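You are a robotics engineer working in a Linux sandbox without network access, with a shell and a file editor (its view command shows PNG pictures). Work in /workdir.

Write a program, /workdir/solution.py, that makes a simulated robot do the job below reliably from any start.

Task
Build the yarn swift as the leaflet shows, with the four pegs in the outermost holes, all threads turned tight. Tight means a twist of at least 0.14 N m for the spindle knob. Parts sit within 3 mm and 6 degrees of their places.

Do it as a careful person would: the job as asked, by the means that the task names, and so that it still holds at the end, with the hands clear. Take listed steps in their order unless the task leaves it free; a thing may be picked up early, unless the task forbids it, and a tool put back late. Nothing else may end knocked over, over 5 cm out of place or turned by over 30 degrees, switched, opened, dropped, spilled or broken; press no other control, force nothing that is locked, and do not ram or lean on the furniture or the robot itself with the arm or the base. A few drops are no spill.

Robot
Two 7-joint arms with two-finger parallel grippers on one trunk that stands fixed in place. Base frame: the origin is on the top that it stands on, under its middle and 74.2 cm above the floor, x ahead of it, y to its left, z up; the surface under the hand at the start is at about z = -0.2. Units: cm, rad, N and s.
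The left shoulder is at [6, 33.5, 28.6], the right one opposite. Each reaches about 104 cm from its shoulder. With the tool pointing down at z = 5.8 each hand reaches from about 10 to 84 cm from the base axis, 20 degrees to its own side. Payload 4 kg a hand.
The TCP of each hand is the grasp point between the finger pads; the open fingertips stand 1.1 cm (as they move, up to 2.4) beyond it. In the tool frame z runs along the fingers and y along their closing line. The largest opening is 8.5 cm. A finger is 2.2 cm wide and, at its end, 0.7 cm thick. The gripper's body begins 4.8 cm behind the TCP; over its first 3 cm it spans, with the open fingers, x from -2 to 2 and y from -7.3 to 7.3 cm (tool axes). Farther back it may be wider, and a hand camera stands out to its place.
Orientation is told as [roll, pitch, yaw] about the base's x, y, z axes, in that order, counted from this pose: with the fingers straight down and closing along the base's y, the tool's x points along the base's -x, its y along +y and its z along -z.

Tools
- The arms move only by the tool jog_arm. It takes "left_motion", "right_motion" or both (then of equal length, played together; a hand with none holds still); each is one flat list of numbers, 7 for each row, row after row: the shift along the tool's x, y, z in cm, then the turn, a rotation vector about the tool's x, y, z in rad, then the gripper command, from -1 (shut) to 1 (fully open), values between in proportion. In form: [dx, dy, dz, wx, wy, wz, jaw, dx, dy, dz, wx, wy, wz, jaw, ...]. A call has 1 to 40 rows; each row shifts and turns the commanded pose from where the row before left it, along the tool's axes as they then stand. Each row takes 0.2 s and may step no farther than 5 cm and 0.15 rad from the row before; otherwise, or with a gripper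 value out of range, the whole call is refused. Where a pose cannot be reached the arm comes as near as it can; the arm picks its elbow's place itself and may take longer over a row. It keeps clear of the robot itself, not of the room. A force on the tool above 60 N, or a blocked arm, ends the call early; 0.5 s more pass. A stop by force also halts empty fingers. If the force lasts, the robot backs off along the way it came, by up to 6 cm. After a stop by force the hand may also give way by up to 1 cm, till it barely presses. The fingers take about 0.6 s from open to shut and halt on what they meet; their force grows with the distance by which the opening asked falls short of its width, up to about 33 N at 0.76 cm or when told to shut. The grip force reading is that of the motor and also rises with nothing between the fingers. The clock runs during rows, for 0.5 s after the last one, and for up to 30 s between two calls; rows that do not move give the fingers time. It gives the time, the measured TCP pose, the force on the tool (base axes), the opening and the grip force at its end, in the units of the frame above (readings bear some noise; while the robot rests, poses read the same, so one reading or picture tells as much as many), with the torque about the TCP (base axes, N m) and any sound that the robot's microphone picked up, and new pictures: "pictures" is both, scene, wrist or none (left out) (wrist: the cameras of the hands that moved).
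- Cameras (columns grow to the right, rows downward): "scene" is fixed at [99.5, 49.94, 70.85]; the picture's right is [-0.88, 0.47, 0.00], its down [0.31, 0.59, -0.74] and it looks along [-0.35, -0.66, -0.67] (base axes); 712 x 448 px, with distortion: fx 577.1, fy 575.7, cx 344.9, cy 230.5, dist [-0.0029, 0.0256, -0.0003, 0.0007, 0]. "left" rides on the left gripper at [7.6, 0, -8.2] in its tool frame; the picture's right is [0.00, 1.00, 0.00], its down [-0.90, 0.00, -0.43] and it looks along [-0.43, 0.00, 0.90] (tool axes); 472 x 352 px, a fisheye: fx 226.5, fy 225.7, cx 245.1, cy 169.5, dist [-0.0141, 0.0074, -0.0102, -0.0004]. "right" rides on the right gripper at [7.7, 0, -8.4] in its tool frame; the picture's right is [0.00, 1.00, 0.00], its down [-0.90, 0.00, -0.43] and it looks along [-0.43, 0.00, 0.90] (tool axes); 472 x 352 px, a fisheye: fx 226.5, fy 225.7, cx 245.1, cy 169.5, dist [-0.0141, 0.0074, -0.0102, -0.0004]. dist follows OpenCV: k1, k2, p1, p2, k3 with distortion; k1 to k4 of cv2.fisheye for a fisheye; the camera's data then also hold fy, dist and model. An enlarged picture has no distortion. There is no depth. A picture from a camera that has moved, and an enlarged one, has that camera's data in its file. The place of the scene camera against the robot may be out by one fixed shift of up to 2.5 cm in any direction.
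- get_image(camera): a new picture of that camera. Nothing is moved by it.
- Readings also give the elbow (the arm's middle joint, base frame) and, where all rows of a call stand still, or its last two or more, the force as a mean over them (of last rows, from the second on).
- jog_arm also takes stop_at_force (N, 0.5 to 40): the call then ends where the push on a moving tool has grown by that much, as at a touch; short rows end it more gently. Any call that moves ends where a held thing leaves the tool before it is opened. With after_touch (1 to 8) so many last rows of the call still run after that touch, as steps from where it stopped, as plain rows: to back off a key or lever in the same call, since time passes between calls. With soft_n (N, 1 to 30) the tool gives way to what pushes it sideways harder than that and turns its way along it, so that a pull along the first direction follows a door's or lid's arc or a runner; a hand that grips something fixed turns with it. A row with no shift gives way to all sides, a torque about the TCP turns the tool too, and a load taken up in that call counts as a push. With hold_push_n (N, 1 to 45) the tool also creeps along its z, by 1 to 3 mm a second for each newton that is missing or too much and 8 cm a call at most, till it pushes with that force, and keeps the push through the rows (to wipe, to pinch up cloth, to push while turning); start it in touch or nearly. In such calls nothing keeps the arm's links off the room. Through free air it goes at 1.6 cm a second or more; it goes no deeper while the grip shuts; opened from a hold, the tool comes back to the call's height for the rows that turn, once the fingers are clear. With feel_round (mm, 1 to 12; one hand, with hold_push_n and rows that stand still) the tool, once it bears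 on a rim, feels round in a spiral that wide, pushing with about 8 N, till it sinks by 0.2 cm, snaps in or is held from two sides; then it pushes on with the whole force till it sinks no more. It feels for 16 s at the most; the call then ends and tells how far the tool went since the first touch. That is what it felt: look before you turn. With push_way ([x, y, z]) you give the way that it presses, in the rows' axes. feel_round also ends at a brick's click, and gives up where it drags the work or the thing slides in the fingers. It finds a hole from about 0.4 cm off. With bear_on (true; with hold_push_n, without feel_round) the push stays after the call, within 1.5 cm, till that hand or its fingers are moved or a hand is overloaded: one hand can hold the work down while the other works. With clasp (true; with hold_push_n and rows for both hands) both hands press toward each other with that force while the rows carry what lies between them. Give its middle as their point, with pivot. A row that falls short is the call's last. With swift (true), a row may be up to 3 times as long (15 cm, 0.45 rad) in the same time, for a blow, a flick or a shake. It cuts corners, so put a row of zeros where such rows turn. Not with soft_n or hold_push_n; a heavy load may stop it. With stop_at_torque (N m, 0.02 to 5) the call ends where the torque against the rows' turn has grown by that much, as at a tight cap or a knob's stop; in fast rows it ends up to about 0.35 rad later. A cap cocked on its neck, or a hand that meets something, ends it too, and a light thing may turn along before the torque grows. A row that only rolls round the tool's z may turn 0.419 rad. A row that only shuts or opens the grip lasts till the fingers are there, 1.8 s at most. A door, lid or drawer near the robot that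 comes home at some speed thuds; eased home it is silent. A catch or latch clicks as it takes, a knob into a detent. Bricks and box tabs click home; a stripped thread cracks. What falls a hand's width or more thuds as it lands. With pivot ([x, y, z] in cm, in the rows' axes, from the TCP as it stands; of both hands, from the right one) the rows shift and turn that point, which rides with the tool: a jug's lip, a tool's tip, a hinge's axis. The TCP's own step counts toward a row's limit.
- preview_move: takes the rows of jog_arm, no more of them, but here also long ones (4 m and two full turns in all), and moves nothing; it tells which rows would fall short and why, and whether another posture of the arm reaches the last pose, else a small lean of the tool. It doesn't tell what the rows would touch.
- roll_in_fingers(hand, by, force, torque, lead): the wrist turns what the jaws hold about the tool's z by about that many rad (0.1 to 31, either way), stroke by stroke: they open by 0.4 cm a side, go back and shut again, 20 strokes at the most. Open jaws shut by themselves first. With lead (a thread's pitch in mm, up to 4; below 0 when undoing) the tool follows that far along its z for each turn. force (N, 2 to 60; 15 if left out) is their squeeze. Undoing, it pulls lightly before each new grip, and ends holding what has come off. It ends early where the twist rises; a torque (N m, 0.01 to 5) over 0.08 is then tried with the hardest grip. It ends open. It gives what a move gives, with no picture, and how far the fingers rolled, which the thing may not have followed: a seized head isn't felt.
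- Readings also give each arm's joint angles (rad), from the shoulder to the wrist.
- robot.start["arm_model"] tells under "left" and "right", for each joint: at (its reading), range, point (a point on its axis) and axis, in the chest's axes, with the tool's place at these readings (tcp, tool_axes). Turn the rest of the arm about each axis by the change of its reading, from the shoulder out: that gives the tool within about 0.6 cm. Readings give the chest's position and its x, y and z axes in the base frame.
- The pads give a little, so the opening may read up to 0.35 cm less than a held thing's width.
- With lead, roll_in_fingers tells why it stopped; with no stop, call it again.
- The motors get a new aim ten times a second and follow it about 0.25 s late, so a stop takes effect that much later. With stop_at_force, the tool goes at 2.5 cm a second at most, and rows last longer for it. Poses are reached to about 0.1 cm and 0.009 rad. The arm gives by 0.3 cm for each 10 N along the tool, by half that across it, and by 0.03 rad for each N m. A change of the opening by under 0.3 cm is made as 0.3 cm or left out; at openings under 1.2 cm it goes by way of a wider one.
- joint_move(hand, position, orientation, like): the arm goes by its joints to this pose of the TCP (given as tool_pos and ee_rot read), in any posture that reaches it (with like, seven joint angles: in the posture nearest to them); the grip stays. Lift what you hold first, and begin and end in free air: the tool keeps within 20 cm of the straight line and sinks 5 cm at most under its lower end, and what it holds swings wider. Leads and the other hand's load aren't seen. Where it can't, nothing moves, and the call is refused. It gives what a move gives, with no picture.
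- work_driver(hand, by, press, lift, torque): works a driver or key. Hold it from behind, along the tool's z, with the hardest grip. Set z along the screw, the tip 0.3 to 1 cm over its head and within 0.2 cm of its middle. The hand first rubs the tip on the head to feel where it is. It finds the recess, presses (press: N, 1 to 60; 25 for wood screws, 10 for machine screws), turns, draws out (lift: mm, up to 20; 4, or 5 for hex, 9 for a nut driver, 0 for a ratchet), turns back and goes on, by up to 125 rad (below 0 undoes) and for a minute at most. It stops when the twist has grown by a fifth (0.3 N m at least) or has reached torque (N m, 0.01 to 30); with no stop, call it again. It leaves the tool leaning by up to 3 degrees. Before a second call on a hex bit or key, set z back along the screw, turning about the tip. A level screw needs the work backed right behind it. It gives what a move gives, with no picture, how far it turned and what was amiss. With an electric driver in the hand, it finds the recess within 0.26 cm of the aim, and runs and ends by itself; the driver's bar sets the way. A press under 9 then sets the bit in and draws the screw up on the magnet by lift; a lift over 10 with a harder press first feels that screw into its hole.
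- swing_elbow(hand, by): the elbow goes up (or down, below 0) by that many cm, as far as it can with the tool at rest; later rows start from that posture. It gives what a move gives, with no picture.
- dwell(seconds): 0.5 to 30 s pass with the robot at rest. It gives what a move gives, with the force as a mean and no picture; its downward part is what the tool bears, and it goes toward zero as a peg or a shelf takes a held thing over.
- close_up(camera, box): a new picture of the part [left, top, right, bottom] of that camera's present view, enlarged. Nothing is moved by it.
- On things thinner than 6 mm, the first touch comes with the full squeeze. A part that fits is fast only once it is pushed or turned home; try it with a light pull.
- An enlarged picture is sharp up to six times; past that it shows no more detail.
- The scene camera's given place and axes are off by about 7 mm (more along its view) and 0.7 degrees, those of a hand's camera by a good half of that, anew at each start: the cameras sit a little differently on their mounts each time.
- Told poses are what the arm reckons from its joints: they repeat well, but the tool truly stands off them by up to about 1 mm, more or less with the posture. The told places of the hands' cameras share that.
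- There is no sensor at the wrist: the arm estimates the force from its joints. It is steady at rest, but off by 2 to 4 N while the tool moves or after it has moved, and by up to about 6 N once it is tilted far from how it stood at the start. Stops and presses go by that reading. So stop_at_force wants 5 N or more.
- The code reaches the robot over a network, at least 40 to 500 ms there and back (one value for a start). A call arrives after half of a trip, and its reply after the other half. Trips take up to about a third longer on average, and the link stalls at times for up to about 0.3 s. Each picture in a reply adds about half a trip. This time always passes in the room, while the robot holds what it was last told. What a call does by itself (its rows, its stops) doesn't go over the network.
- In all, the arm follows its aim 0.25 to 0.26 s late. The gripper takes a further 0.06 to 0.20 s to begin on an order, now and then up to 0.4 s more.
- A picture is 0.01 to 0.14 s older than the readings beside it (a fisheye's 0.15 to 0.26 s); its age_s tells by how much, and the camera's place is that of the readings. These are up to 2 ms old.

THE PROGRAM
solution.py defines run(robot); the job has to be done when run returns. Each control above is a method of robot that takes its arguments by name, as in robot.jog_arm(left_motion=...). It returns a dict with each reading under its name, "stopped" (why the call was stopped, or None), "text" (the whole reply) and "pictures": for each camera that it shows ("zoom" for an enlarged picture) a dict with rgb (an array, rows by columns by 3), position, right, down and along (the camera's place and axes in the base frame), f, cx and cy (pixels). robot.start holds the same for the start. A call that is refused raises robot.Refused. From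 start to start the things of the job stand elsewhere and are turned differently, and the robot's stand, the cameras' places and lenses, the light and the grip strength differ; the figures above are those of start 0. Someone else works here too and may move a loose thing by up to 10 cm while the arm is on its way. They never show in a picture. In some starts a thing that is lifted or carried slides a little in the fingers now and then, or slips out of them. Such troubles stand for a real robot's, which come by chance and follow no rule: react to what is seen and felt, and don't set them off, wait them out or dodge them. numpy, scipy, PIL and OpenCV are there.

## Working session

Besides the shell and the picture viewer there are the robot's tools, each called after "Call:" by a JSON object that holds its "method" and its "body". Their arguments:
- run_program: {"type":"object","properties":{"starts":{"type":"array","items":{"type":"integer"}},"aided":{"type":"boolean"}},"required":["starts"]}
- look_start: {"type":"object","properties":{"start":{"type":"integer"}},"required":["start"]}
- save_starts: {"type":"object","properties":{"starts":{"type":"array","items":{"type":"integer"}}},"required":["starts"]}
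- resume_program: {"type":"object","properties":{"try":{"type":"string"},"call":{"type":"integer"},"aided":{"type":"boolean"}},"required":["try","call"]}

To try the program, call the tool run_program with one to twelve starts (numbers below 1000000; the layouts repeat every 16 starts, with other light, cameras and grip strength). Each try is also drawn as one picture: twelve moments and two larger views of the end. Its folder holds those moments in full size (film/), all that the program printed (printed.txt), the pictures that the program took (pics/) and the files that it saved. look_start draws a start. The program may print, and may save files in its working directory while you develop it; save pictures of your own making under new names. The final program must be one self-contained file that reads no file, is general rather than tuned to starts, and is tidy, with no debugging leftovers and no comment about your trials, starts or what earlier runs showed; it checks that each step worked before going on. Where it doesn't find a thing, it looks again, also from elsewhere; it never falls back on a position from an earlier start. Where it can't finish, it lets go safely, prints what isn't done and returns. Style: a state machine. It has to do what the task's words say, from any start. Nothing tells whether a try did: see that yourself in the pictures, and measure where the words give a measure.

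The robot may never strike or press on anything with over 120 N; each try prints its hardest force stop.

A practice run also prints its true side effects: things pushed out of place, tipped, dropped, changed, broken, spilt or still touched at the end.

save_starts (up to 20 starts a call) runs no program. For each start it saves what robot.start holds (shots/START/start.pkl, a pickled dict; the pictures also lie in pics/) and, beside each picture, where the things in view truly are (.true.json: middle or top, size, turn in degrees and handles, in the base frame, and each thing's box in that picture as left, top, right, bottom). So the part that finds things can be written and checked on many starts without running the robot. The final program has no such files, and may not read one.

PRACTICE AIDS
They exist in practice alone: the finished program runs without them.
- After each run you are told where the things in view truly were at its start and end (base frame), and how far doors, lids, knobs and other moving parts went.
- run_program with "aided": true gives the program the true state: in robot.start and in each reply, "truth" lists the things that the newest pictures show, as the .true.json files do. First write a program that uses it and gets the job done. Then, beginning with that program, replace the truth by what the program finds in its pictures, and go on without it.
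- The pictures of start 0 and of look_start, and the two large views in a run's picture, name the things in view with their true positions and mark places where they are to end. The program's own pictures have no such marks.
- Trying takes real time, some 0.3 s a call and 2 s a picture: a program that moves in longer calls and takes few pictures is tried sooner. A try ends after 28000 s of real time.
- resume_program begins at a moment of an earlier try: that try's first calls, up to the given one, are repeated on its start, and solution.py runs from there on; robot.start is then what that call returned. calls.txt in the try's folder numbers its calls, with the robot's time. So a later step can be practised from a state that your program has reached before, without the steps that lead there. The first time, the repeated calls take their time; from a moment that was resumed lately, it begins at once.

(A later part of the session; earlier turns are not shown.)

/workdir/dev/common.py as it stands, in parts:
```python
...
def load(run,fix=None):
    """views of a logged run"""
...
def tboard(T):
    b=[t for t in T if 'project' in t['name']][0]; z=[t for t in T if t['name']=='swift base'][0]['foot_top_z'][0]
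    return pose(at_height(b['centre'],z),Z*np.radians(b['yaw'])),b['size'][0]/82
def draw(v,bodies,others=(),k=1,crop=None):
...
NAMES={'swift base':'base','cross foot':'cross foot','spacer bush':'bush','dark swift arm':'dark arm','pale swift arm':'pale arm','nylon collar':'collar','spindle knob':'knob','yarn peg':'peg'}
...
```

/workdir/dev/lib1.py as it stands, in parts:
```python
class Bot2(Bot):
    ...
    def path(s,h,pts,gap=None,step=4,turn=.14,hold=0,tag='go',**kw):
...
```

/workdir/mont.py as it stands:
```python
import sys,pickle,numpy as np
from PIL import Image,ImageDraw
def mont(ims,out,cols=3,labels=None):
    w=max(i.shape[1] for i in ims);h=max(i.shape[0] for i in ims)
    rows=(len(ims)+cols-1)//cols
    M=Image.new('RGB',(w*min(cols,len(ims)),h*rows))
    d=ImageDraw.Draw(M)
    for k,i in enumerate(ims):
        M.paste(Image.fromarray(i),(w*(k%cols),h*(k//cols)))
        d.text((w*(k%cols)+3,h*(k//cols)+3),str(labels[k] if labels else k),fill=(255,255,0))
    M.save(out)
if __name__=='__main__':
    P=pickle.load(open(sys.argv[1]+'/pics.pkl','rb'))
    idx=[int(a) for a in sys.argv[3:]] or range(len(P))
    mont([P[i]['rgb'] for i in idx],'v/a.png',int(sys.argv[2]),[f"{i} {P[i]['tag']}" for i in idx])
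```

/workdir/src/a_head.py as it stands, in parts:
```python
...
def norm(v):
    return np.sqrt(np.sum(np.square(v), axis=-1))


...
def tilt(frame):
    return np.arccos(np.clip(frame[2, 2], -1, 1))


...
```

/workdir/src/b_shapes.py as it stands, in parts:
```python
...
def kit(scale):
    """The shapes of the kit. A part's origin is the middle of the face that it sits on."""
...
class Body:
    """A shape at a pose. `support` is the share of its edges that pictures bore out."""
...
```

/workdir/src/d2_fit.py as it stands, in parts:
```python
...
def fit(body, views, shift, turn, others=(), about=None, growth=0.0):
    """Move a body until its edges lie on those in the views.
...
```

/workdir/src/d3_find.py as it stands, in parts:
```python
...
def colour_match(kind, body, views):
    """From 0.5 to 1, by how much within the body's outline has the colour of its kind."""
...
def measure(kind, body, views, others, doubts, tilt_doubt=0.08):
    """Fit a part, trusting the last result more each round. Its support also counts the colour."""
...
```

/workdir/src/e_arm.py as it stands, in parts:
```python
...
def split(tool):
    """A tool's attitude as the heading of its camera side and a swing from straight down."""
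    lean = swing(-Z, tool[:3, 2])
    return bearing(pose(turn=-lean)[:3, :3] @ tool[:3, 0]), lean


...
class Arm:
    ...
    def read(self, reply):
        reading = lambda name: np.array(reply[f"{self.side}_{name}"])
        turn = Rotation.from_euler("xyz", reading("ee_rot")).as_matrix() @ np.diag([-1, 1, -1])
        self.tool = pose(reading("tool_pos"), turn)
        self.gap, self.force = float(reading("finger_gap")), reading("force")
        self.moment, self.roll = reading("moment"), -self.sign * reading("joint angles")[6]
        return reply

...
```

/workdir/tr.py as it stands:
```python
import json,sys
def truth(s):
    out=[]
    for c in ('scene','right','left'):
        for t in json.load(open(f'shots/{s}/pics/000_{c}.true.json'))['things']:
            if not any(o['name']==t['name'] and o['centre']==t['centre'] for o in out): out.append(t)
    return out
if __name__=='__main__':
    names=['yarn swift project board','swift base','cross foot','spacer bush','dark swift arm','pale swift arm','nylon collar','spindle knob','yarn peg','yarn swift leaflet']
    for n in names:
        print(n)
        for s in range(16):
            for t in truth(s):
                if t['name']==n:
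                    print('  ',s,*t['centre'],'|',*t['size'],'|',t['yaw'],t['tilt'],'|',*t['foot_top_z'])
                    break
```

Call:
{"method": "run_program", "body": {"starts": [32,33,37,40,44,45], "aided": true}}

```text
start 32: the program ran to its end; ended at 165 s after 76 calls; force stops 0; side effects: none; picture: runs/019_start32/film.png
truly, at the start (base frame, cm): cross foot middle [76.2, -40.5, 1.6], turned 97.0 degrees; spacer bush middle [70.6, -10.2, 2.1], turned -25.0 degrees; dark swift arm middle [51.5, -20.7, 1.7], turned 90.0 degrees; pale swift arm middle [44.9, -25.6, 1.7], turned 94.0 degrees; nylon collar middle [68.0, -24.9, 1.2], turned -100.0 degrees; yarn peg middle [65.9, 24.7, 6.6], turned 93.0 degrees; yarn peg middle [59.1, 24.3, 6.6], turned 93.0 degrees; yarn peg middle [52.2, 23.9, 6.6], turned 93.0 degrees; yarn peg middle [45.4, 23.5, 6.6], turned 93.0 degrees; spindle knob middle [60.9, -38.3, 1.8], turned -6.0 degrees; yarn swift leaflet middle [24.7, -30.4, 12.9], turned 85.0 degrees; swift base middle [56.9, 2.5, 5.2], turned 93.0 degrees; yarn swift project board middle [57.8, -12.2, 1.2], turned 93.0 degrees; duster middle [36.9, 42.6, 1.3], its own corners [[42.8, 40.9, 1.0], [41.7, 49.1, -0.2], [29.2, 35.6, -0.2], [34.9, 28.7, 0.0]], 32% lying open
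truly, at the end (base frame, cm): cross foot middle [76.2, -40.5, 1.6], turned 97.0 degrees; spacer bush middle [70.6, -10.2, 2.1], turned -25.0 degrees; dark swift arm middle [51.5, -20.7, 1.7], turned 90.0 degrees; pale swift arm middle [44.9, -25.6, 1.7], turned 94.0 degrees; nylon collar middle [68.0, -24.9, 1.2], turned -100.0 degrees; yarn peg middle [65.9, 24.7, 6.6], turned 93.0 degrees; yarn peg middle [59.1, 24.3, 6.6], turned 93.0 degrees; yarn peg middle [52.2, 23.9, 6.6], turned 93.0 degrees; yarn peg middle [45.4, 23.5, 6.6], turned 93.0 degrees; spindle knob middle [60.9, -38.3, 1.8], turned -6.0 degrees; swift base middle [56.9, 2.5, 5.2], turned 93.0 degrees; yarn swift project board middle [57.8, -12.2, 1.2], turned 93.0 degrees; duster middle [36.9, 42.6, 1.3], its own corners [[42.8, 40.9, 1.0], [41.7, 49.1, -0.2], [29.2, 35.6, -0.2], [34.9, 28.7, 0.0]], 32% lying open
real 205 cpu 47 calls 76 from 2742

start 33: the program ran to its end; ended at 166 s after 77 calls; force stops 0; side effects: none; picture: runs/019_start33/film.png
truly, at the start (base frame, cm): cross foot middle [69.9, -28.3, 1.2], turned 78.0 degrees; spacer bush middle [56.2, -13.5, 1.5], turned -63.0 degrees; dark swift arm middle [50.8, -20.2, 1.2], turned 86.0 degrees; pale swift arm middle [43.7, -19.7, 1.2], turned 86.0 degrees; nylon collar middle [56.9, -6.3, 0.7], turned -49.0 degrees; yarn peg middle [68.7, 32.6, 5.9], turned 86.0 degrees; yarn peg middle [62.1, 33.0, 5.9], turned 86.0 degrees; yarn peg middle [55.5, 33.5, 5.9], turned 86.0 degrees; yarn peg middle [49.0, 34.0, 5.9], turned 86.0 degrees; spindle knob middle [72.1, -11.0, 1.0], turned 67.0 degrees; yarn swift leaflet middle [23.3, -4.4, 12.8], turned 90.0 degrees; swift base middle [57.4,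 12.4, 4.5], turned 86.0 degrees; yarn swift project board middle [56.4, -1.7, 0.7], turned 86.0 degrees
truly, at the end (base frame, cm): cross foot middle [69.9, -28.3, 1.2], turned 78.0 degrees; spacer bush middle [56.2, -13.5, 1.5], turned -63.0 degrees; dark swift arm middle [50.8, -20.2, 1.2], turned 86.0 degrees; pale swift arm middle [43.7, -19.7, 1.2], turned 86.0 degrees; nylon collar middle [56.9, -6.3, 0.7], turned -49.0 degrees; yarn peg middle [68.7, 32.6, 5.9], turned 86.0 degrees; yarn peg middle [62.1, 33.0, 5.9], turned 86.0 degrees; yarn peg middle [55.5, 33.5, 5.9], turned 86.0 degrees; yarn peg middle [49.0, 34.0, 5.9], turned 86.0 degrees; spindle knob middle [72.1, -11.0, 1.0], turned 67.0 degrees; swift base middle [57.4, 12.4, 4.5], turned 86.0 degrees; duster middle [42.7, 55.3, 0.8], its own corners [[48.3, 52.9, 0.5], [48.3, 61.1, -0.7], [34.2, 49.4, -0.7], [38.9, 41.8, -0.5]], 32% lying open; yarn swift project board middle [56.4, -1.7, 0.7], turned 86.0 degrees; purple band t-shirt middle [33.7, -59.8, 3.6], its own corners (two of the hem, then the upper outer ends) [[46.7, -60.7, -0.3], [32.7, -62.2, -0.6], [44.8, -48.3, -0.6], [41.1, -66.7, -0.6]], the middle of its top edge [21.1, -56.0, -0.2], 13% lying open; yarn swift leaflet middle [23.3, -4.4, 12.8], turned 90.0 degrees
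real 205 cpu 47 calls 77 from 2737

start 37: the program crashed; ended at 170 s after 69 calls; force stops 0; side effects: none; picture: runs/019_start37/film.png
truly, at the start (base frame, cm): cross foot middle [69.6, -15.5, 1.4], turned 90.0 degrees; spacer bush middle [70.4, 7.2, 1.8], turned -141.0 degrees; dark swift arm middle [54.5, -10.1, 1.4], turned 90.0 degrees; pale swift arm middle [47.2, -10.1, 1.4], turned 90.0 degrees; nylon collar middle [64.2, 2.0, 0.9], turned -111.0 degrees; yarn peg middle [69.2, 45.6, 6.3], turned 90.0 degrees; yarn peg middle [62.4, 45.6, 6.3], turned 90.0 degrees; yarn peg middle [55.5, 45.6, 6.3], turned 90.0 degrees; yarn peg middle [48.7, 45.6, 6.3], turned 90.0 degrees; spindle knob middle [74.4, -1.9, 1.5], turned 146.0 degrees; yarn swift leaflet middle [23.0, -2.9, 12.8], turned 79.0 degrees; yarn swift project board middle [58.9, 9.4, 0.9], turned 90.0 degrees; swift base middle [58.9, 24.0, 4.9], turned 90.0 degrees; duster middle [41.4, 65.3, 0.9], its own corners [[47.1, 63.3, 0.7], [46.5, 71.4, -0.5], [33.3, 58.8, -0.5], [38.5, 51.6, -0.3]], 32% lying open
truly, at the end (base frame, cm): cross foot middle [69.6, -15.5, 1.4], turned 90.0 degrees; spacer bush middle [70.4, 7.2, 1.8], turned -141.0 degrees; dark swift arm middle [54.5, -10.1, 1.4], turned 90.0 degrees; pale swift arm middle [47.2, -10.1, 1.4], turned 90.0 degrees; nylon collar middle [64.2, 2.0, 0.9], turned -111.0 degrees; yarn peg middle [69.2, 45.6, 6.3], turned 90.0 degrees; yarn peg middle [62.4, 45.6, 6.3], turned 90.0 degrees; yarn peg middle [55.5, 45.6, 6.3], turned 90.0 degrees; yarn peg middle [48.7, 45.6, 6.3], turned 90.0 degrees; spindle knob middle [74.4, -1.9, 1.5], turned 146.0 degrees; yarn swift project board middle [58.9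, 9.4, 0.9], turned 90.0 degrees; swift base middle [58.9, 24.0, 4.9], turned 90.0 degrees; purple band t-shirt middle [40.3, -50.1, 3.8], its own corners (two of the hem, then the upper outer ends) [[53.3, -50.2, -0.1], [39.5, -52.6, -0.4], [50.6, -37.9, -0.5], [48.2, -56.6, -0.5]], the middle of its top edge [27.4, -47.2, -0.1], 13% lying open
real 191 cpu 41 calls 69 from 2751
Traceback (most recent call last):
  File "solution.py", line 1203, in run
    try: _run(L)
         ~~~~^^^
  File "solution.py", line 1181, in run
    robot.tag=('good',n,good[0].pose); c.close_ups(good[0])
                                       ~~~~~~~~~~~^^^^^^^^^
  File "solution.py", line 1151, in close_ups
    self.travel(arm, tool @ pose(side * Y), opening=WIDE_OPEN)
    ~~~~~~~~~~~^^^^^^^^^^^^^^^^^^^^^^^^^^^^^^^^^^^^^^^^^^^^^^^
  File "solution.py", line 1126, in travel
    arm.go(*[shifted(tool, rise * Z) for tool, rise in zip(path, rises)], goal, opening=opening)
    ~~~~~~^^^^^^^^^^^^^^^^^^^^^^^^^^^^^^^^^^^^^^^^^^^^^^^^^^^^^^^^^^^^^^^^^^^^^^^^^^^^^^^^^^^^^^
  File "solution.py", line 793, in go
    raise Setback(stopped)
<run_path>.Setback: the arm fell short

start 40: the program ran to its end; ended at 156 s after 77 calls; force stops 0; side effects: none; picture: runs/019_start40/film.png
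truly, at the start (base frame, cm): cross foot middle [76.6, -3.9, 0.6], turned -89.0 degrees; spacer bush middle [64.7, -0.4, 1.4], turned -126.0 degrees; dark swift arm middle [54.3, -22.2, 1.0], turned 91.0 degrees; pale swift arm middle [47.0, -10.8, 1.0], turned -94.0 degrees; nylon collar middle [62.7, -31.5, 0.5], turned 172.0 degrees; yarn peg middle [69.9, 36.3, 5.7], turned 90.0 degrees; yarn peg middle [63.3, 36.3, 5.7], turned 90.0 degrees; yarn peg middle [56.8, 36.3, 5.7], turned 90.0 degrees; yarn peg middle [50.3, 36.4, 5.7], turned 90.0 degrees; spindle knob middle [68.1, -11.0, 1.1], turned 73.0 degrees; yarn swift leaflet middle [27.4, -16.8, 12.7], turned 99.0 degrees; yarn swift project board middle [60.1, 1.7, 0.5], turned 90.0 degrees; swift base middle [60.1, 15.7, 4.4], turned 90.0 degrees
truly, at the end (base frame, cm): cross foot middle [76.6, -3.9, 0.6], turned -89.0 degrees; spacer bush middle [64.7, -0.4, 1.4], turned -126.0 degrees; dark swift arm middle [54.3, -22.2, 1.0], turned 91.0 degrees; pale swift arm middle [47.0, -10.8, 1.0], turned -94.0 degrees; nylon collar middle [62.7, -31.5, 0.5], turned 172.0 degrees; yarn peg middle [69.9, 36.3, 5.7], turned 90.0 degrees; yarn peg middle [63.3, 36.3, 5.7], turned 90.0 degrees; yarn peg middle [56.8, 36.3, 5.7], turned 90.0 degrees; yarn peg middle [50.3, 36.4, 5.7], turned 90.0 degrees; spindle knob middle [68.1, -11.0, 1.1], turned 73.0 degrees; swift base middle [60.1, 15.7, 4.4], turned 90.0 degrees; duster middle [42.5, 57.6, 0.6], its own corners [[48.2, 55.6, 0.4], [47.6, 63.8, -0.8], [34.4, 51.1, -0.8], [39.6, 43.9, -0.6]], 32% lying open; purple band t-shirt middle [41.5, -57.8, 3.5], its own corners (two of the hem, then the upper outer ends) [[54.6, -57.9, -0.4], [40.7, -60.3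, -0.7], [51.8, -45.6, -0.8], [49.4, -64.2, -0.8]], the middle of its top edge [28.7, -54.9, -0.4], 13% lying open; yarn swift project board middle [60.1, 1.7, 0.5], turned 90.0 degrees
real 198 cpu 47 calls 77 from 2738

start 44: the program ran to its end; ended at 156 s after 77 calls; force stops 0; side effects: none; picture: runs/019_start44/film.png
truly, at the start (base frame, cm): cross foot middle [72.8, -4.4, 1.0], turned 91.0 degrees; spacer bush middle [70.8, 11.7, 1.8], turned 38.0 degrees; dark swift arm middle [65.3, 2.8, 1.4], turned 93.0 degrees; pale swift arm middle [45.0, -1.9, 1.4], turned 85.0 degrees; nylon collar middle [59.9, -8.4, 0.9], turned 32.0 degrees; yarn peg middle [65.4, 45.3, 6.1], turned 91.0 degrees; yarn peg middle [58.8, 45.2, 6.1], turned 91.0 degrees; yarn peg middle [52.2, 45.1, 6.1], turned 91.0 degrees; yarn peg middle [45.7, 45.0, 6.1], turned 91.0 degrees; spindle knob middle [53.0, -18.4, 1.5], turned -148.0 degrees; purple band t-shirt middle [38.2, -49.5, 3.9], its own corners (two of the hem, then the upper outer ends) [[51.2, -49.4, 0.0], [37.4, -52.0, -0.3], [48.3, -37.1, -0.4], [46.2, -55.8, -0.4]], the middle of its top edge [25.3, -46.8, 0.0], 13% lying open; swift base middle [55.8, 24.3, 4.8], turned 91.0 degrees; folded purple t-shirt middle [54.4, -79.9, 2.5], turned 92.0 degrees; folded purple t-shirt middle [53.8, -79.1, 0.4], turned 89.0 degrees; yarn swift project board middle [56.0, 10.2, 0.9], turned 91.0 degrees; duster middle [37.6, 66.0, 1.0], its own corners [[43.4, 64.0, 0.8], [42.8, 72.1, -0.4], [29.7, 59.3, -0.4], [35.0, 52.2, -0.2]], 32% lying open
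truly, at the end (base frame, cm): cross foot middle [72.8, -4.4, 1.0], turned 91.0 degrees; spacer bush middle [70.8, 11.7, 1.8], turned 38.0 degrees; dark swift arm middle [65.3, 2.8, 1.4], turned 93.0 degrees; pale swift arm middle [45.0, -1.9, 1.4], turned 85.0 degrees; nylon collar middle [59.9, -8.4, 0.9], turned 32.0 degrees; yarn peg middle [65.4, 45.3, 6.1], turned 91.0 degrees; yarn peg middle [58.8, 45.2, 6.1], turned 91.0 degrees; yarn peg middle [52.2, 45.1, 6.1], turned 91.0 degrees; yarn peg middle [45.7, 45.0, 6.1], turned 91.0 degrees; spindle knob middle [53.0, -18.4, 1.5], turned -148.0 degrees; swift base middle [55.8, 24.3, 4.8], turned 91.0 degrees; duster middle [37.6, 66.0, 1.0], its own corners [[43.4, 64.0, 0.8], [42.8, 72.1, -0.4], [29.7, 59.3, -0.4], [35.0, 52.2, -0.2]], 32% lying open; purple band t-shirt middle [38.2, -49.5, 3.9], its own corners (two of the hem, then the upper outer ends) [[51.2, -49.4, 0.0], [37.4, -52.0, -0.3], [48.3, -37.1, -0.4], [46.2, -55.8, -0.4]], the middle of its top edge [25.3, -46.8, 0.0], 13% lying open; yarn swift project board middle [56.0, 10.2, 0.9], turned 91.0 degrees; folded purple t-shirt middle [54.4, -79.9, 2.5], turned 92.0 degrees
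real 187 cpu 42 calls 77 from 2755

start 45: the program ran to its end; ended at 174 s after 77 calls; force stops 0; side effects: none; picture: runs/019_start45/film.png
truly, at the start (base frame, cm): cross foot middle [66.9, -27.3, 1.4], turned 81.0 degrees; spacer bush middle [75.4, -10.2, 1.0], turned -83.0 degrees; dark swift arm middle [52.6, -16.5, 1.4], turned 88.0 degrees; pale swift arm middle [45.6, -16.2, 1.4], turned 88.0 degrees; nylon collar middle [62.1, 0.4, 0.9], turned 119.0 degrees; yarn peg middle [68.5, 36.2, 6.1], turned 88.0 degrees; yarn peg middle [62.0, 36.5, 6.1], turned 88.0 degrees; yarn peg middle [55.5, 36.7, 6.1], turned 88.0 degrees; yarn peg middle [49.0, 36.9, 6.1], turned 88.0 degrees; spindle knob middle [59.9, -15.4, 1.5], turned -94.0 degrees; swift base middle [58.0, 15.9, 4.7], turned 88.0 degrees; yarn swift leaflet middle [22.1, -4.1, 13.1], turned 101.0 degrees; yarn swift project board middle [57.5, 2.0, 0.9], turned 88.0 degrees; duster middle [41.9, 58.5, 1.0], its own corners [[47.6, 56.3, 0.8], [47.3, 64.4, -0.4], [33.6, 52.3, -0.4], [38.6, 44.9, -0.2]], 32% lying open
truly, at the end (base frame, cm): cross foot middle [66.9, -27.3, 1.4], turned 81.0 degrees; spacer bush middle [75.4, -10.2, 1.0], turned -83.0 degrees; dark swift arm middle [52.6, -16.5, 1.4], turned 88.0 degrees; pale swift arm middle [45.6, -16.2, 1.4], turned 88.0 degrees; nylon collar middle [62.1, 0.4, 0.9], turned 119.0 degrees; yarn peg middle [68.5, 36.2, 6.1], turned 88.0 degrees; yarn peg middle [62.0, 36.5, 6.1], turned 88.0 degrees; yarn peg middle [55.5, 36.7, 6.1], turned 88.0 degrees; yarn peg middle [49.0, 36.9, 6.1], turned 88.0 degrees; spindle knob middle [59.9, -15.4, 1.5], turned -94.0 degrees; swift base middle [58.0, 15.9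, 4.7], turned 88.0 degrees; duster middle [41.9, 58.5, 1.0], its own corners [[47.6, 56.3, 0.8], [47.3, 64.4, -0.4], [33.6, 52.3, -0.4], [38.6, 44.9, -0.2]], 32% lying open; yarn swift project board middle [57.5, 2.0, 0.9], turned 88.0 degrees; purple band t-shirt middle [36.8, -56.8, 3.9], its own corners (two of the hem, then the upper outer ends) [[49.9, -57.4, 0.0], [35.9, -59.3, -0.3], [47.5, -45.0, -0.4], [44.5, -63.5, -0.4]], the middle of its top edge [24.1, -53.5, 0.0], 13% lying open
real 193 cpu 42 calls 77 from 2737
```

```bash
cd /workdir && cat >> dev/common.py <<'E'
def ran(run):
    fix,B,s=pickle.load(open(glob.glob(f'/workdir/runs/{run}')[0]+'/cal.pkl','rb'))
    return load(run,fix),B,s
def calls(run,a=0,b=None):
    start,log=pickle.load(open(glob.glob(f'/workdir/runs/{run}')[0]+'/log.pkl','rb'))
    for i,(n,kw,r,tag) in list(enumerate(log,1))[a:b]:
        if 'time_s' not in r or n in('close_up','get_image'): continue
        h=kw.get('hand') or ('left' if 'left_motion' in kw else 'right' if 'right_motion' in kw else h)
        print(i,n[:4],h[0],len(kw.get(h+'_motion',[]))//7,r['time_s'],r[h+'_tool_pos'],r[h+'_finger_gap'],r[h+'_force'],np.round(r[h+'_joint angles'],1),(r['stopped'] or '')[:50],tag if isinstance(tag,str) else '')
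E
cat > dev/t16.py <<'E'
exec(open('dev/common.py').read())
import os
for d in sorted(glob.glob('runs/019_*')):
    run=os.path.basename(d); st=int(run.split('start')[1])
    V,B,s=ran(run); K=kit(s); T={NAMES[t['name']]:t for t in truth(st%16) if t['name'] in NAMES}; TB,ts=tboard(truth(st%16))
    print(st,'dz',round(B[2,3]-TB[2,3],2),'s',round(s/ts,4)); N=dict(l.split(' [',1) for l in open(d+'/notes.txt') if ' [(' in l)
    Zs=[v for v in V if isinstance(v.tag,tuple)]
    for a,b in zip(Zs[::2],Zs[1::2]):
        g,n,P=a.tag; body=measure(n,Body(K[n],P),[a,b],[Body(K['board'],B)],(.4,.15))
        gr=fit(body,[a,b],.1,0,growth=.03).growth
        f=eval('['+N[n]) if n in N else []
        print('  ',g,n.ljust(10),(body.middle-T[n]['centre']).round(2),'tilt',round(np.degrees(tilt(body.pose))),T[n]['tilt'],'sup',round(body.support,2),'col',round(colour_match(n,body,[a,b]),2),'gr',round(gr,3),'rough',([x[1] for x in f if (norm(np.array(x[0]))<1)==(g=='good')]+[0])[0])
E
python3 dev/t16.py; python3 -c "
exec(open('dev/common.py').read()); calls('019_start37',-7)"
```

```text
32 dz 0.05 s 0.9972
   good base       [ 0.01 -0.09 -0.26] tilt 0 0 sup 0.48 col 0.93 gr 0.991 rough 0.5
   good pale arm   [-0.1  -0.1  -0.01] tilt 5 0 sup 0.56 col 0.99 gr 1.001 rough 0.47
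   good dark arm   [-0.07 -0.09 -0.08] tilt 4 0 sup 0.49 col 1.0 gr 1.003 rough 0.47
   good cross foot [-0.04 -0.01 -0.02] tilt 19 20 sup 0.39 col 1.0 gr 0.997 rough 0.51
   bad cross foot [-0.44 25.95 -2.02] tilt 8 20 sup 0.23 col 0.89 gr 1.015 rough 0.26
   good collar     [-0.02 -0.04 -0.01] tilt 1 0 sup 0.49 col 0.76 gr 1.006 rough 0.4
   good bush       [ 0.02 -0.03 -0.01] tilt 0 0 sup 0.63 col 0.91 gr 0.993 rough 0.48
   bad bush       [ -9.81 -28.12  -0.56] tilt 3 0 sup 0.13 col 0.5 gr 1.022 rough 0.17
   good knob       [-0.07 -0.05 -0.16] tilt 1 0 sup 0.45 col 1.0 gr 0.998 rough 0.7
   bad knob       [-20.31  22.55   0.28] tilt 50 0 sup 0.16 col 0.98 gr 1.0 rough 0.19
   good peg        [ 6.88  0.39 -0.04] tilt 0 0 sup 0.53 col 0.98 gr 1.005 rough 0
33 dz -0.09 s 1.0012
   good base       [-0.05 -0.02 -0.05] tilt 0 0 sup 0.45 col 0.92 gr 0.993 rough 0.46
   good pale arm   [ 0.02 -0.06 -0.07] tilt 0 0 sup 0.58 col 0.99 gr 0.997 rough 0.47
   good dark arm   [-0.07 -0.03 -0.09] tilt 5 0 sup 0.52 col 0.9 gr 0.996 rough 0.4
   good cross foot [ 0.02 -0.04 -0.07] tilt 3 0 sup 0.42 col 1.0 gr 0.996 rough 0.4
   bad cross foot [-23.26   1.55   0.05] tilt 3 0 sup 0.15 col 0.5 gr 0.984 rough 0.12
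   good collar     [ 0.    0.01 -0.03] tilt 2 0 sup 0.33 col 0.77 gr 1.008 rough 0.42
   good bush       [-0.02 -0.08  0.04] tilt 0 0 sup 0.58 col 0.9 gr 0.994 rough 0.48
   bad bush       [-15.21 -33.97   0.32] tilt 45 0 sup 0.03 col 0.5 gr 1.005 rough 0.08
   good knob       [-0.05  0.02 -0.05] tilt 31 30 sup 0.34 col 1.0 gr 1.009 rough 0.4
   bad knob       [ 1.41 24.15  1.75] tilt 94 30 sup 0.07 col 0.67 gr 0.999 rough 0.11
   good peg        [ 6.56 -0.61  0.18] tilt 0 0 sup 0.5 col 0.95 gr 1.0 rough 0
37 dz -0.02 s 0.9981
   good base       [0.05 0.03 0.12] tilt 0 0 sup 0.39 col 0.93 gr 0.99 rough 0.42
   good pale arm   [-0.04  0.07  0.09] tilt 5 0 sup 0.48 col 0.99 gr 1.005 rough 0.39
   good dark arm   [-0.04  0.04 -0.03] tilt 5 0 sup 0.42 col 0.96 gr 1.005 rough 0.38
   good cross foot [-0.    0.01  0.09] tilt 3 0 sup 0.49 col 1.0 gr 1.007 rough 0.49
   bad cross foot [ 7.18 -0.57 -2.09] tilt 0 0 sup 0.11 col 0.57 gr 1.018 rough 0.19
   good collar     [0.03 0.01 0.05] tilt 1 0 sup 0.46 col 0.77 gr 1.012 rough 0.37
   good bush       [0.06 0.03 0.09] tilt 0 0 sup 0.55 col 0.9 gr 1.0 rough 0.45
   bad bush       [ 4.87 18.52 -0.71] tilt 109 0 sup 0.03 col 0.68 gr 1.007 rough 0.13
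40 dz -0.04 s 0.9969
   good base       [-0.07 -0.09 -0.29] tilt 0 0 sup 0.57 col 0.93 gr 0.999 rough 0.42
   good pale arm   [ 0.   -0.02 -0.  ] tilt 2 0 sup 0.61 col 1.0 gr 1.004 rough 0.54
   good dark arm   [-0.05 -0.05 -0.05] tilt 4 0 sup 0.53 col 0.97 gr 1.0 rough 0.45
   good cross foot [-0.03 -0.04  0.  ] tilt 18 20 sup 0.39 col 1.0 gr 0.996 rough 0.5
   bad cross foot [-0.06  6.42  0.12] tilt 17 20 sup 0.13 col 0.96 gr 0.994 rough 0.19
   good collar     [0.02 0.   0.04] tilt 1 0 sup 0.51 col 0.75 gr 1.002 rough 0.39
   good bush       [ 0.02 -0.04 -0.03] tilt 0 0 sup 0.67 col 0.97 gr 0.991 rough 0.47
   bad bush       [  3.5  -10.57  -0.53] tilt 7 0 sup 0.11 col 0.5 gr 1.024 rough 0.14
   good knob       [ 0.02 -0.05 -0.1 ] tilt 0 0 sup 0.47 col 1.0 gr 0.994 rough 0.66
   bad knob       [-30.09 -17.36   0.06] tilt 80 0 sup 0.22 col 0.99 gr 0.99 rough 0.19
   good peg        [ 6.56 -0.07 -0.11] tilt 0 0 sup 0.35 col 0.98 gr 1.009 rough 0
44 dz 0.04 s 0.9973
   good base       [ 0.02 -0.12 -0.14] tilt 0 0 sup 0.39 col 0.92 gr 0.988 rough 0.44
   good pale arm   [-0.07 -0.03 -0.11] tilt 3 0 sup 0.46 col 0.98 gr 1.003 rough 0.45
   good dark arm   [-0.11 -0.15 -0.22] tilt 1 0 sup 0.37 col 0.88 gr 1.002 rough 0.32
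   good cross foot [-0.06 -0.14 -0.11] tilt 20 21 sup 0.34 col 1.0 gr 1.003 rough 0.44
   bad cross foot [-0.05 -2.63 -0.31] tilt 18 21 sup 0.18 col 1.0 gr 0.997 rough 0.23
   good collar     [-0.01 -0.11 -0.05] tilt 1 0 sup 0.46 col 0.77 gr 1.005 rough 0.33
   good bush       [ 0.01 -0.06 -0.12] tilt 0 0 sup 0.46 col 0.81 gr 0.998 rough 0.33
   bad bush       [ 0.52 14.11  1.32] tilt 89 0 sup 0.08 col 0.61 gr 0.997 rough 0.12
   good knob       [ 0.04 -0.14 -0.15] tilt 2 0 sup 0.49 col 1.0 gr 0.996 rough 0.59
   bad knob       [11.99 21.14  0.55] tilt 20 0 sup 0.1 col 0.87 gr 0.997 rough 0.13
   good peg        [6.53 0.1  0.13] tilt 0 0 sup 0.56 col 0.99 gr 1.005 rough 0
45 dz -0.0 s 0.9975
   good base       [ 0.08 -0.11  0.01] tilt 1 0 sup 0.44 col 0.9 gr 0.987 rough 0.39
   good pale arm   [-0.01 -0.15  0.03] tilt 4 0 sup 0.62 col 0.94 gr 1.003 rough 0.46
   good dark arm   [-0.04 -0.1   0.01] tilt 4 0 sup 0.48 col 0.83 gr 1.002 rough 0.44
   good cross foot [-0.06 -0.17  0.01] tilt 3 0 sup 0.5 col 0.85 gr 1.001 rough 0.43
   bad cross foot [-18.03   4.75   1.33] tilt 8 0 sup 0.15 col 0.5 gr 1.016 rough 0.14
   good collar     [ 0.02 -0.15  0.02] tilt 0 0 sup 0.37 col 0.77 gr 1.011 rough 0.34
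   good bush       [-0.24  0.01 -0.61] tilt 7 90 sup 0.07 col 0.78 gr 1.008 rough 0.16
   bad bush       [-15.6   -5.28   0.38] tilt 10 90 sup 0.12 col 0.5 gr 1.005 rough 0.16
   good knob       [ 0.01 -0.19 -0.04] tilt 1 0 sup 0.44 col 1.0 gr 0.998 rough 0.62
   bad knob       [13.91 30.57  0.22] tilt 91 0 sup 0.15 col 0.92 gr 1.018 rough 0.1
   good peg        [ 6.52 -0.21 -0.08] tilt 0 0 sup 0.56 col 0.98 gr 1.004 rough 0
63 jog_ l 18 160.2 [73.81, 31.12, 8.01] 8.53 [1.7, 3.1, 0.4] [ 2.6 -1.2  2.   1.4  1.3  1.  -0.7]  
65 jog_ l 7 162.8 [72.86, 21.2, 8.05] 8.53 [1.3, 1.8, 0.1] [ 2.8 -1.2  2.   1.4  1.3  1.  -0.9]  
67 jog_ l 9 168.8 [74.54, 4.53, 8.6] 8.53 [1.0, 1.5, 1.4] [ 3.1 -1.4  1.6  1.   1.6  1.3 -0.5]  
69 jog_ l 7 170.4 [74.57, 4.56, 8.63] 8.53 [0.8, 1.2, 1.9] [ 3.1 -1.4  1.6  1.   1.6  1.3 -0.5]  
```

```bash
cd /workdir && python3 - <<'E'
exec(open('dev/common.py').read())
for d in sorted(glob.glob('runs/019_*')):
    start,log=pickle.load(open(d+'/log.pkl','rb'))
    for h in('left','right'):
        q=np.array([start[h+'_joint angles']]+[r[h+'_joint angles'] for n,kw,r,t in log if h+'_motion' in kw])
        print(d[-2:],h[0],'q2',q[:3,1].round(1),'q3',' '.join('%.1f'%x for x in np.r_[q[:3,2],q[3::3,2]]))
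V,B,s=ran('019_start45');K=kit(s)
Zs=[v for v in V if isinstance(v.tag,tuple) and v.tag[0]=='good']
ims=[]
for a,b in zip(Zs[::2],Zs[1::2]):
    g,n,P=a.tag
    if n in('bush','dark arm','collar'):
        body=measure(n,Body(K[n],P),[a,b],[Body(K['board'],B)],(.4,.15)); ims+=[draw(v,[body]*(n!='bush')) for v in (a,b)]
mont(ims,'v/a.png',3)
E
```

```text
32 l q2 [0.4 0.  1.1] q3 -0.6 -0.1 -0.7 -0.3 0.5
32 r q2 [0.6 0.1 0.4] q3 -1.2 -0.6 -0.8 -1.0 -0.2 -0.2 -0.3 -0.2 -0.1 -0.1 -0.2 0.1 -0.3
33 l q2 [0.2 0.  1. ] q3 -0.6 -0.2 -0.7 -0.2 0.6 -0.0
33 r q2 [0.2 0.  0.3] q3 -0.3 0.1 -0.1 -0.6 0.2 0.2 -0.2 0.3 0.2 0.4 0.5 0.3 -0.1
37 l q2 [-0.7 -0.1 -0. ] q3 1.4 2.5 2.2 1.9 2.5 2.0 1.6
37 r q2 [0.5 0.  0.3] q3 -0.1 0.4 0.2 -0.4 0.4 0.4 -0.5 0.0 0.0 0.1 -0.0
40 l q2 [0.2 0.  1. ] q3 -0.4 -0.1 -0.6 -0.1 0.7 0.1
40 r q2 [0.6 0.  0.3] q3 -0.8 -0.3 -0.4 -0.8 -0.0 -0.0 -0.4 0.1 -0.3 0.6 0.0 0.1 -0.0
44 l q2 [0.4 0.  0.7] q3 1.1 0.5 0.0 0.5 1.3 0.6
44 r q2 [0.5 0.  0.3] q3 0.6 0.0 -0.2 -0.7 0.1 0.1 -0.6 -0.1 -0.1 -0.4 -0.1 -0.8 -0.5
45 l q2 [0.6 0.1 1.1] q3 -1.3 -0.7 -1.1 -0.7 0.1 -0.4
45 r q2 [0.3 0.  0.3] q3 -0.7 -0.2 -0.4 -0.8 -0.0 -0.0 -0.6 -0.2 -0.2 0.1 0.1 0.2 -0.3
```

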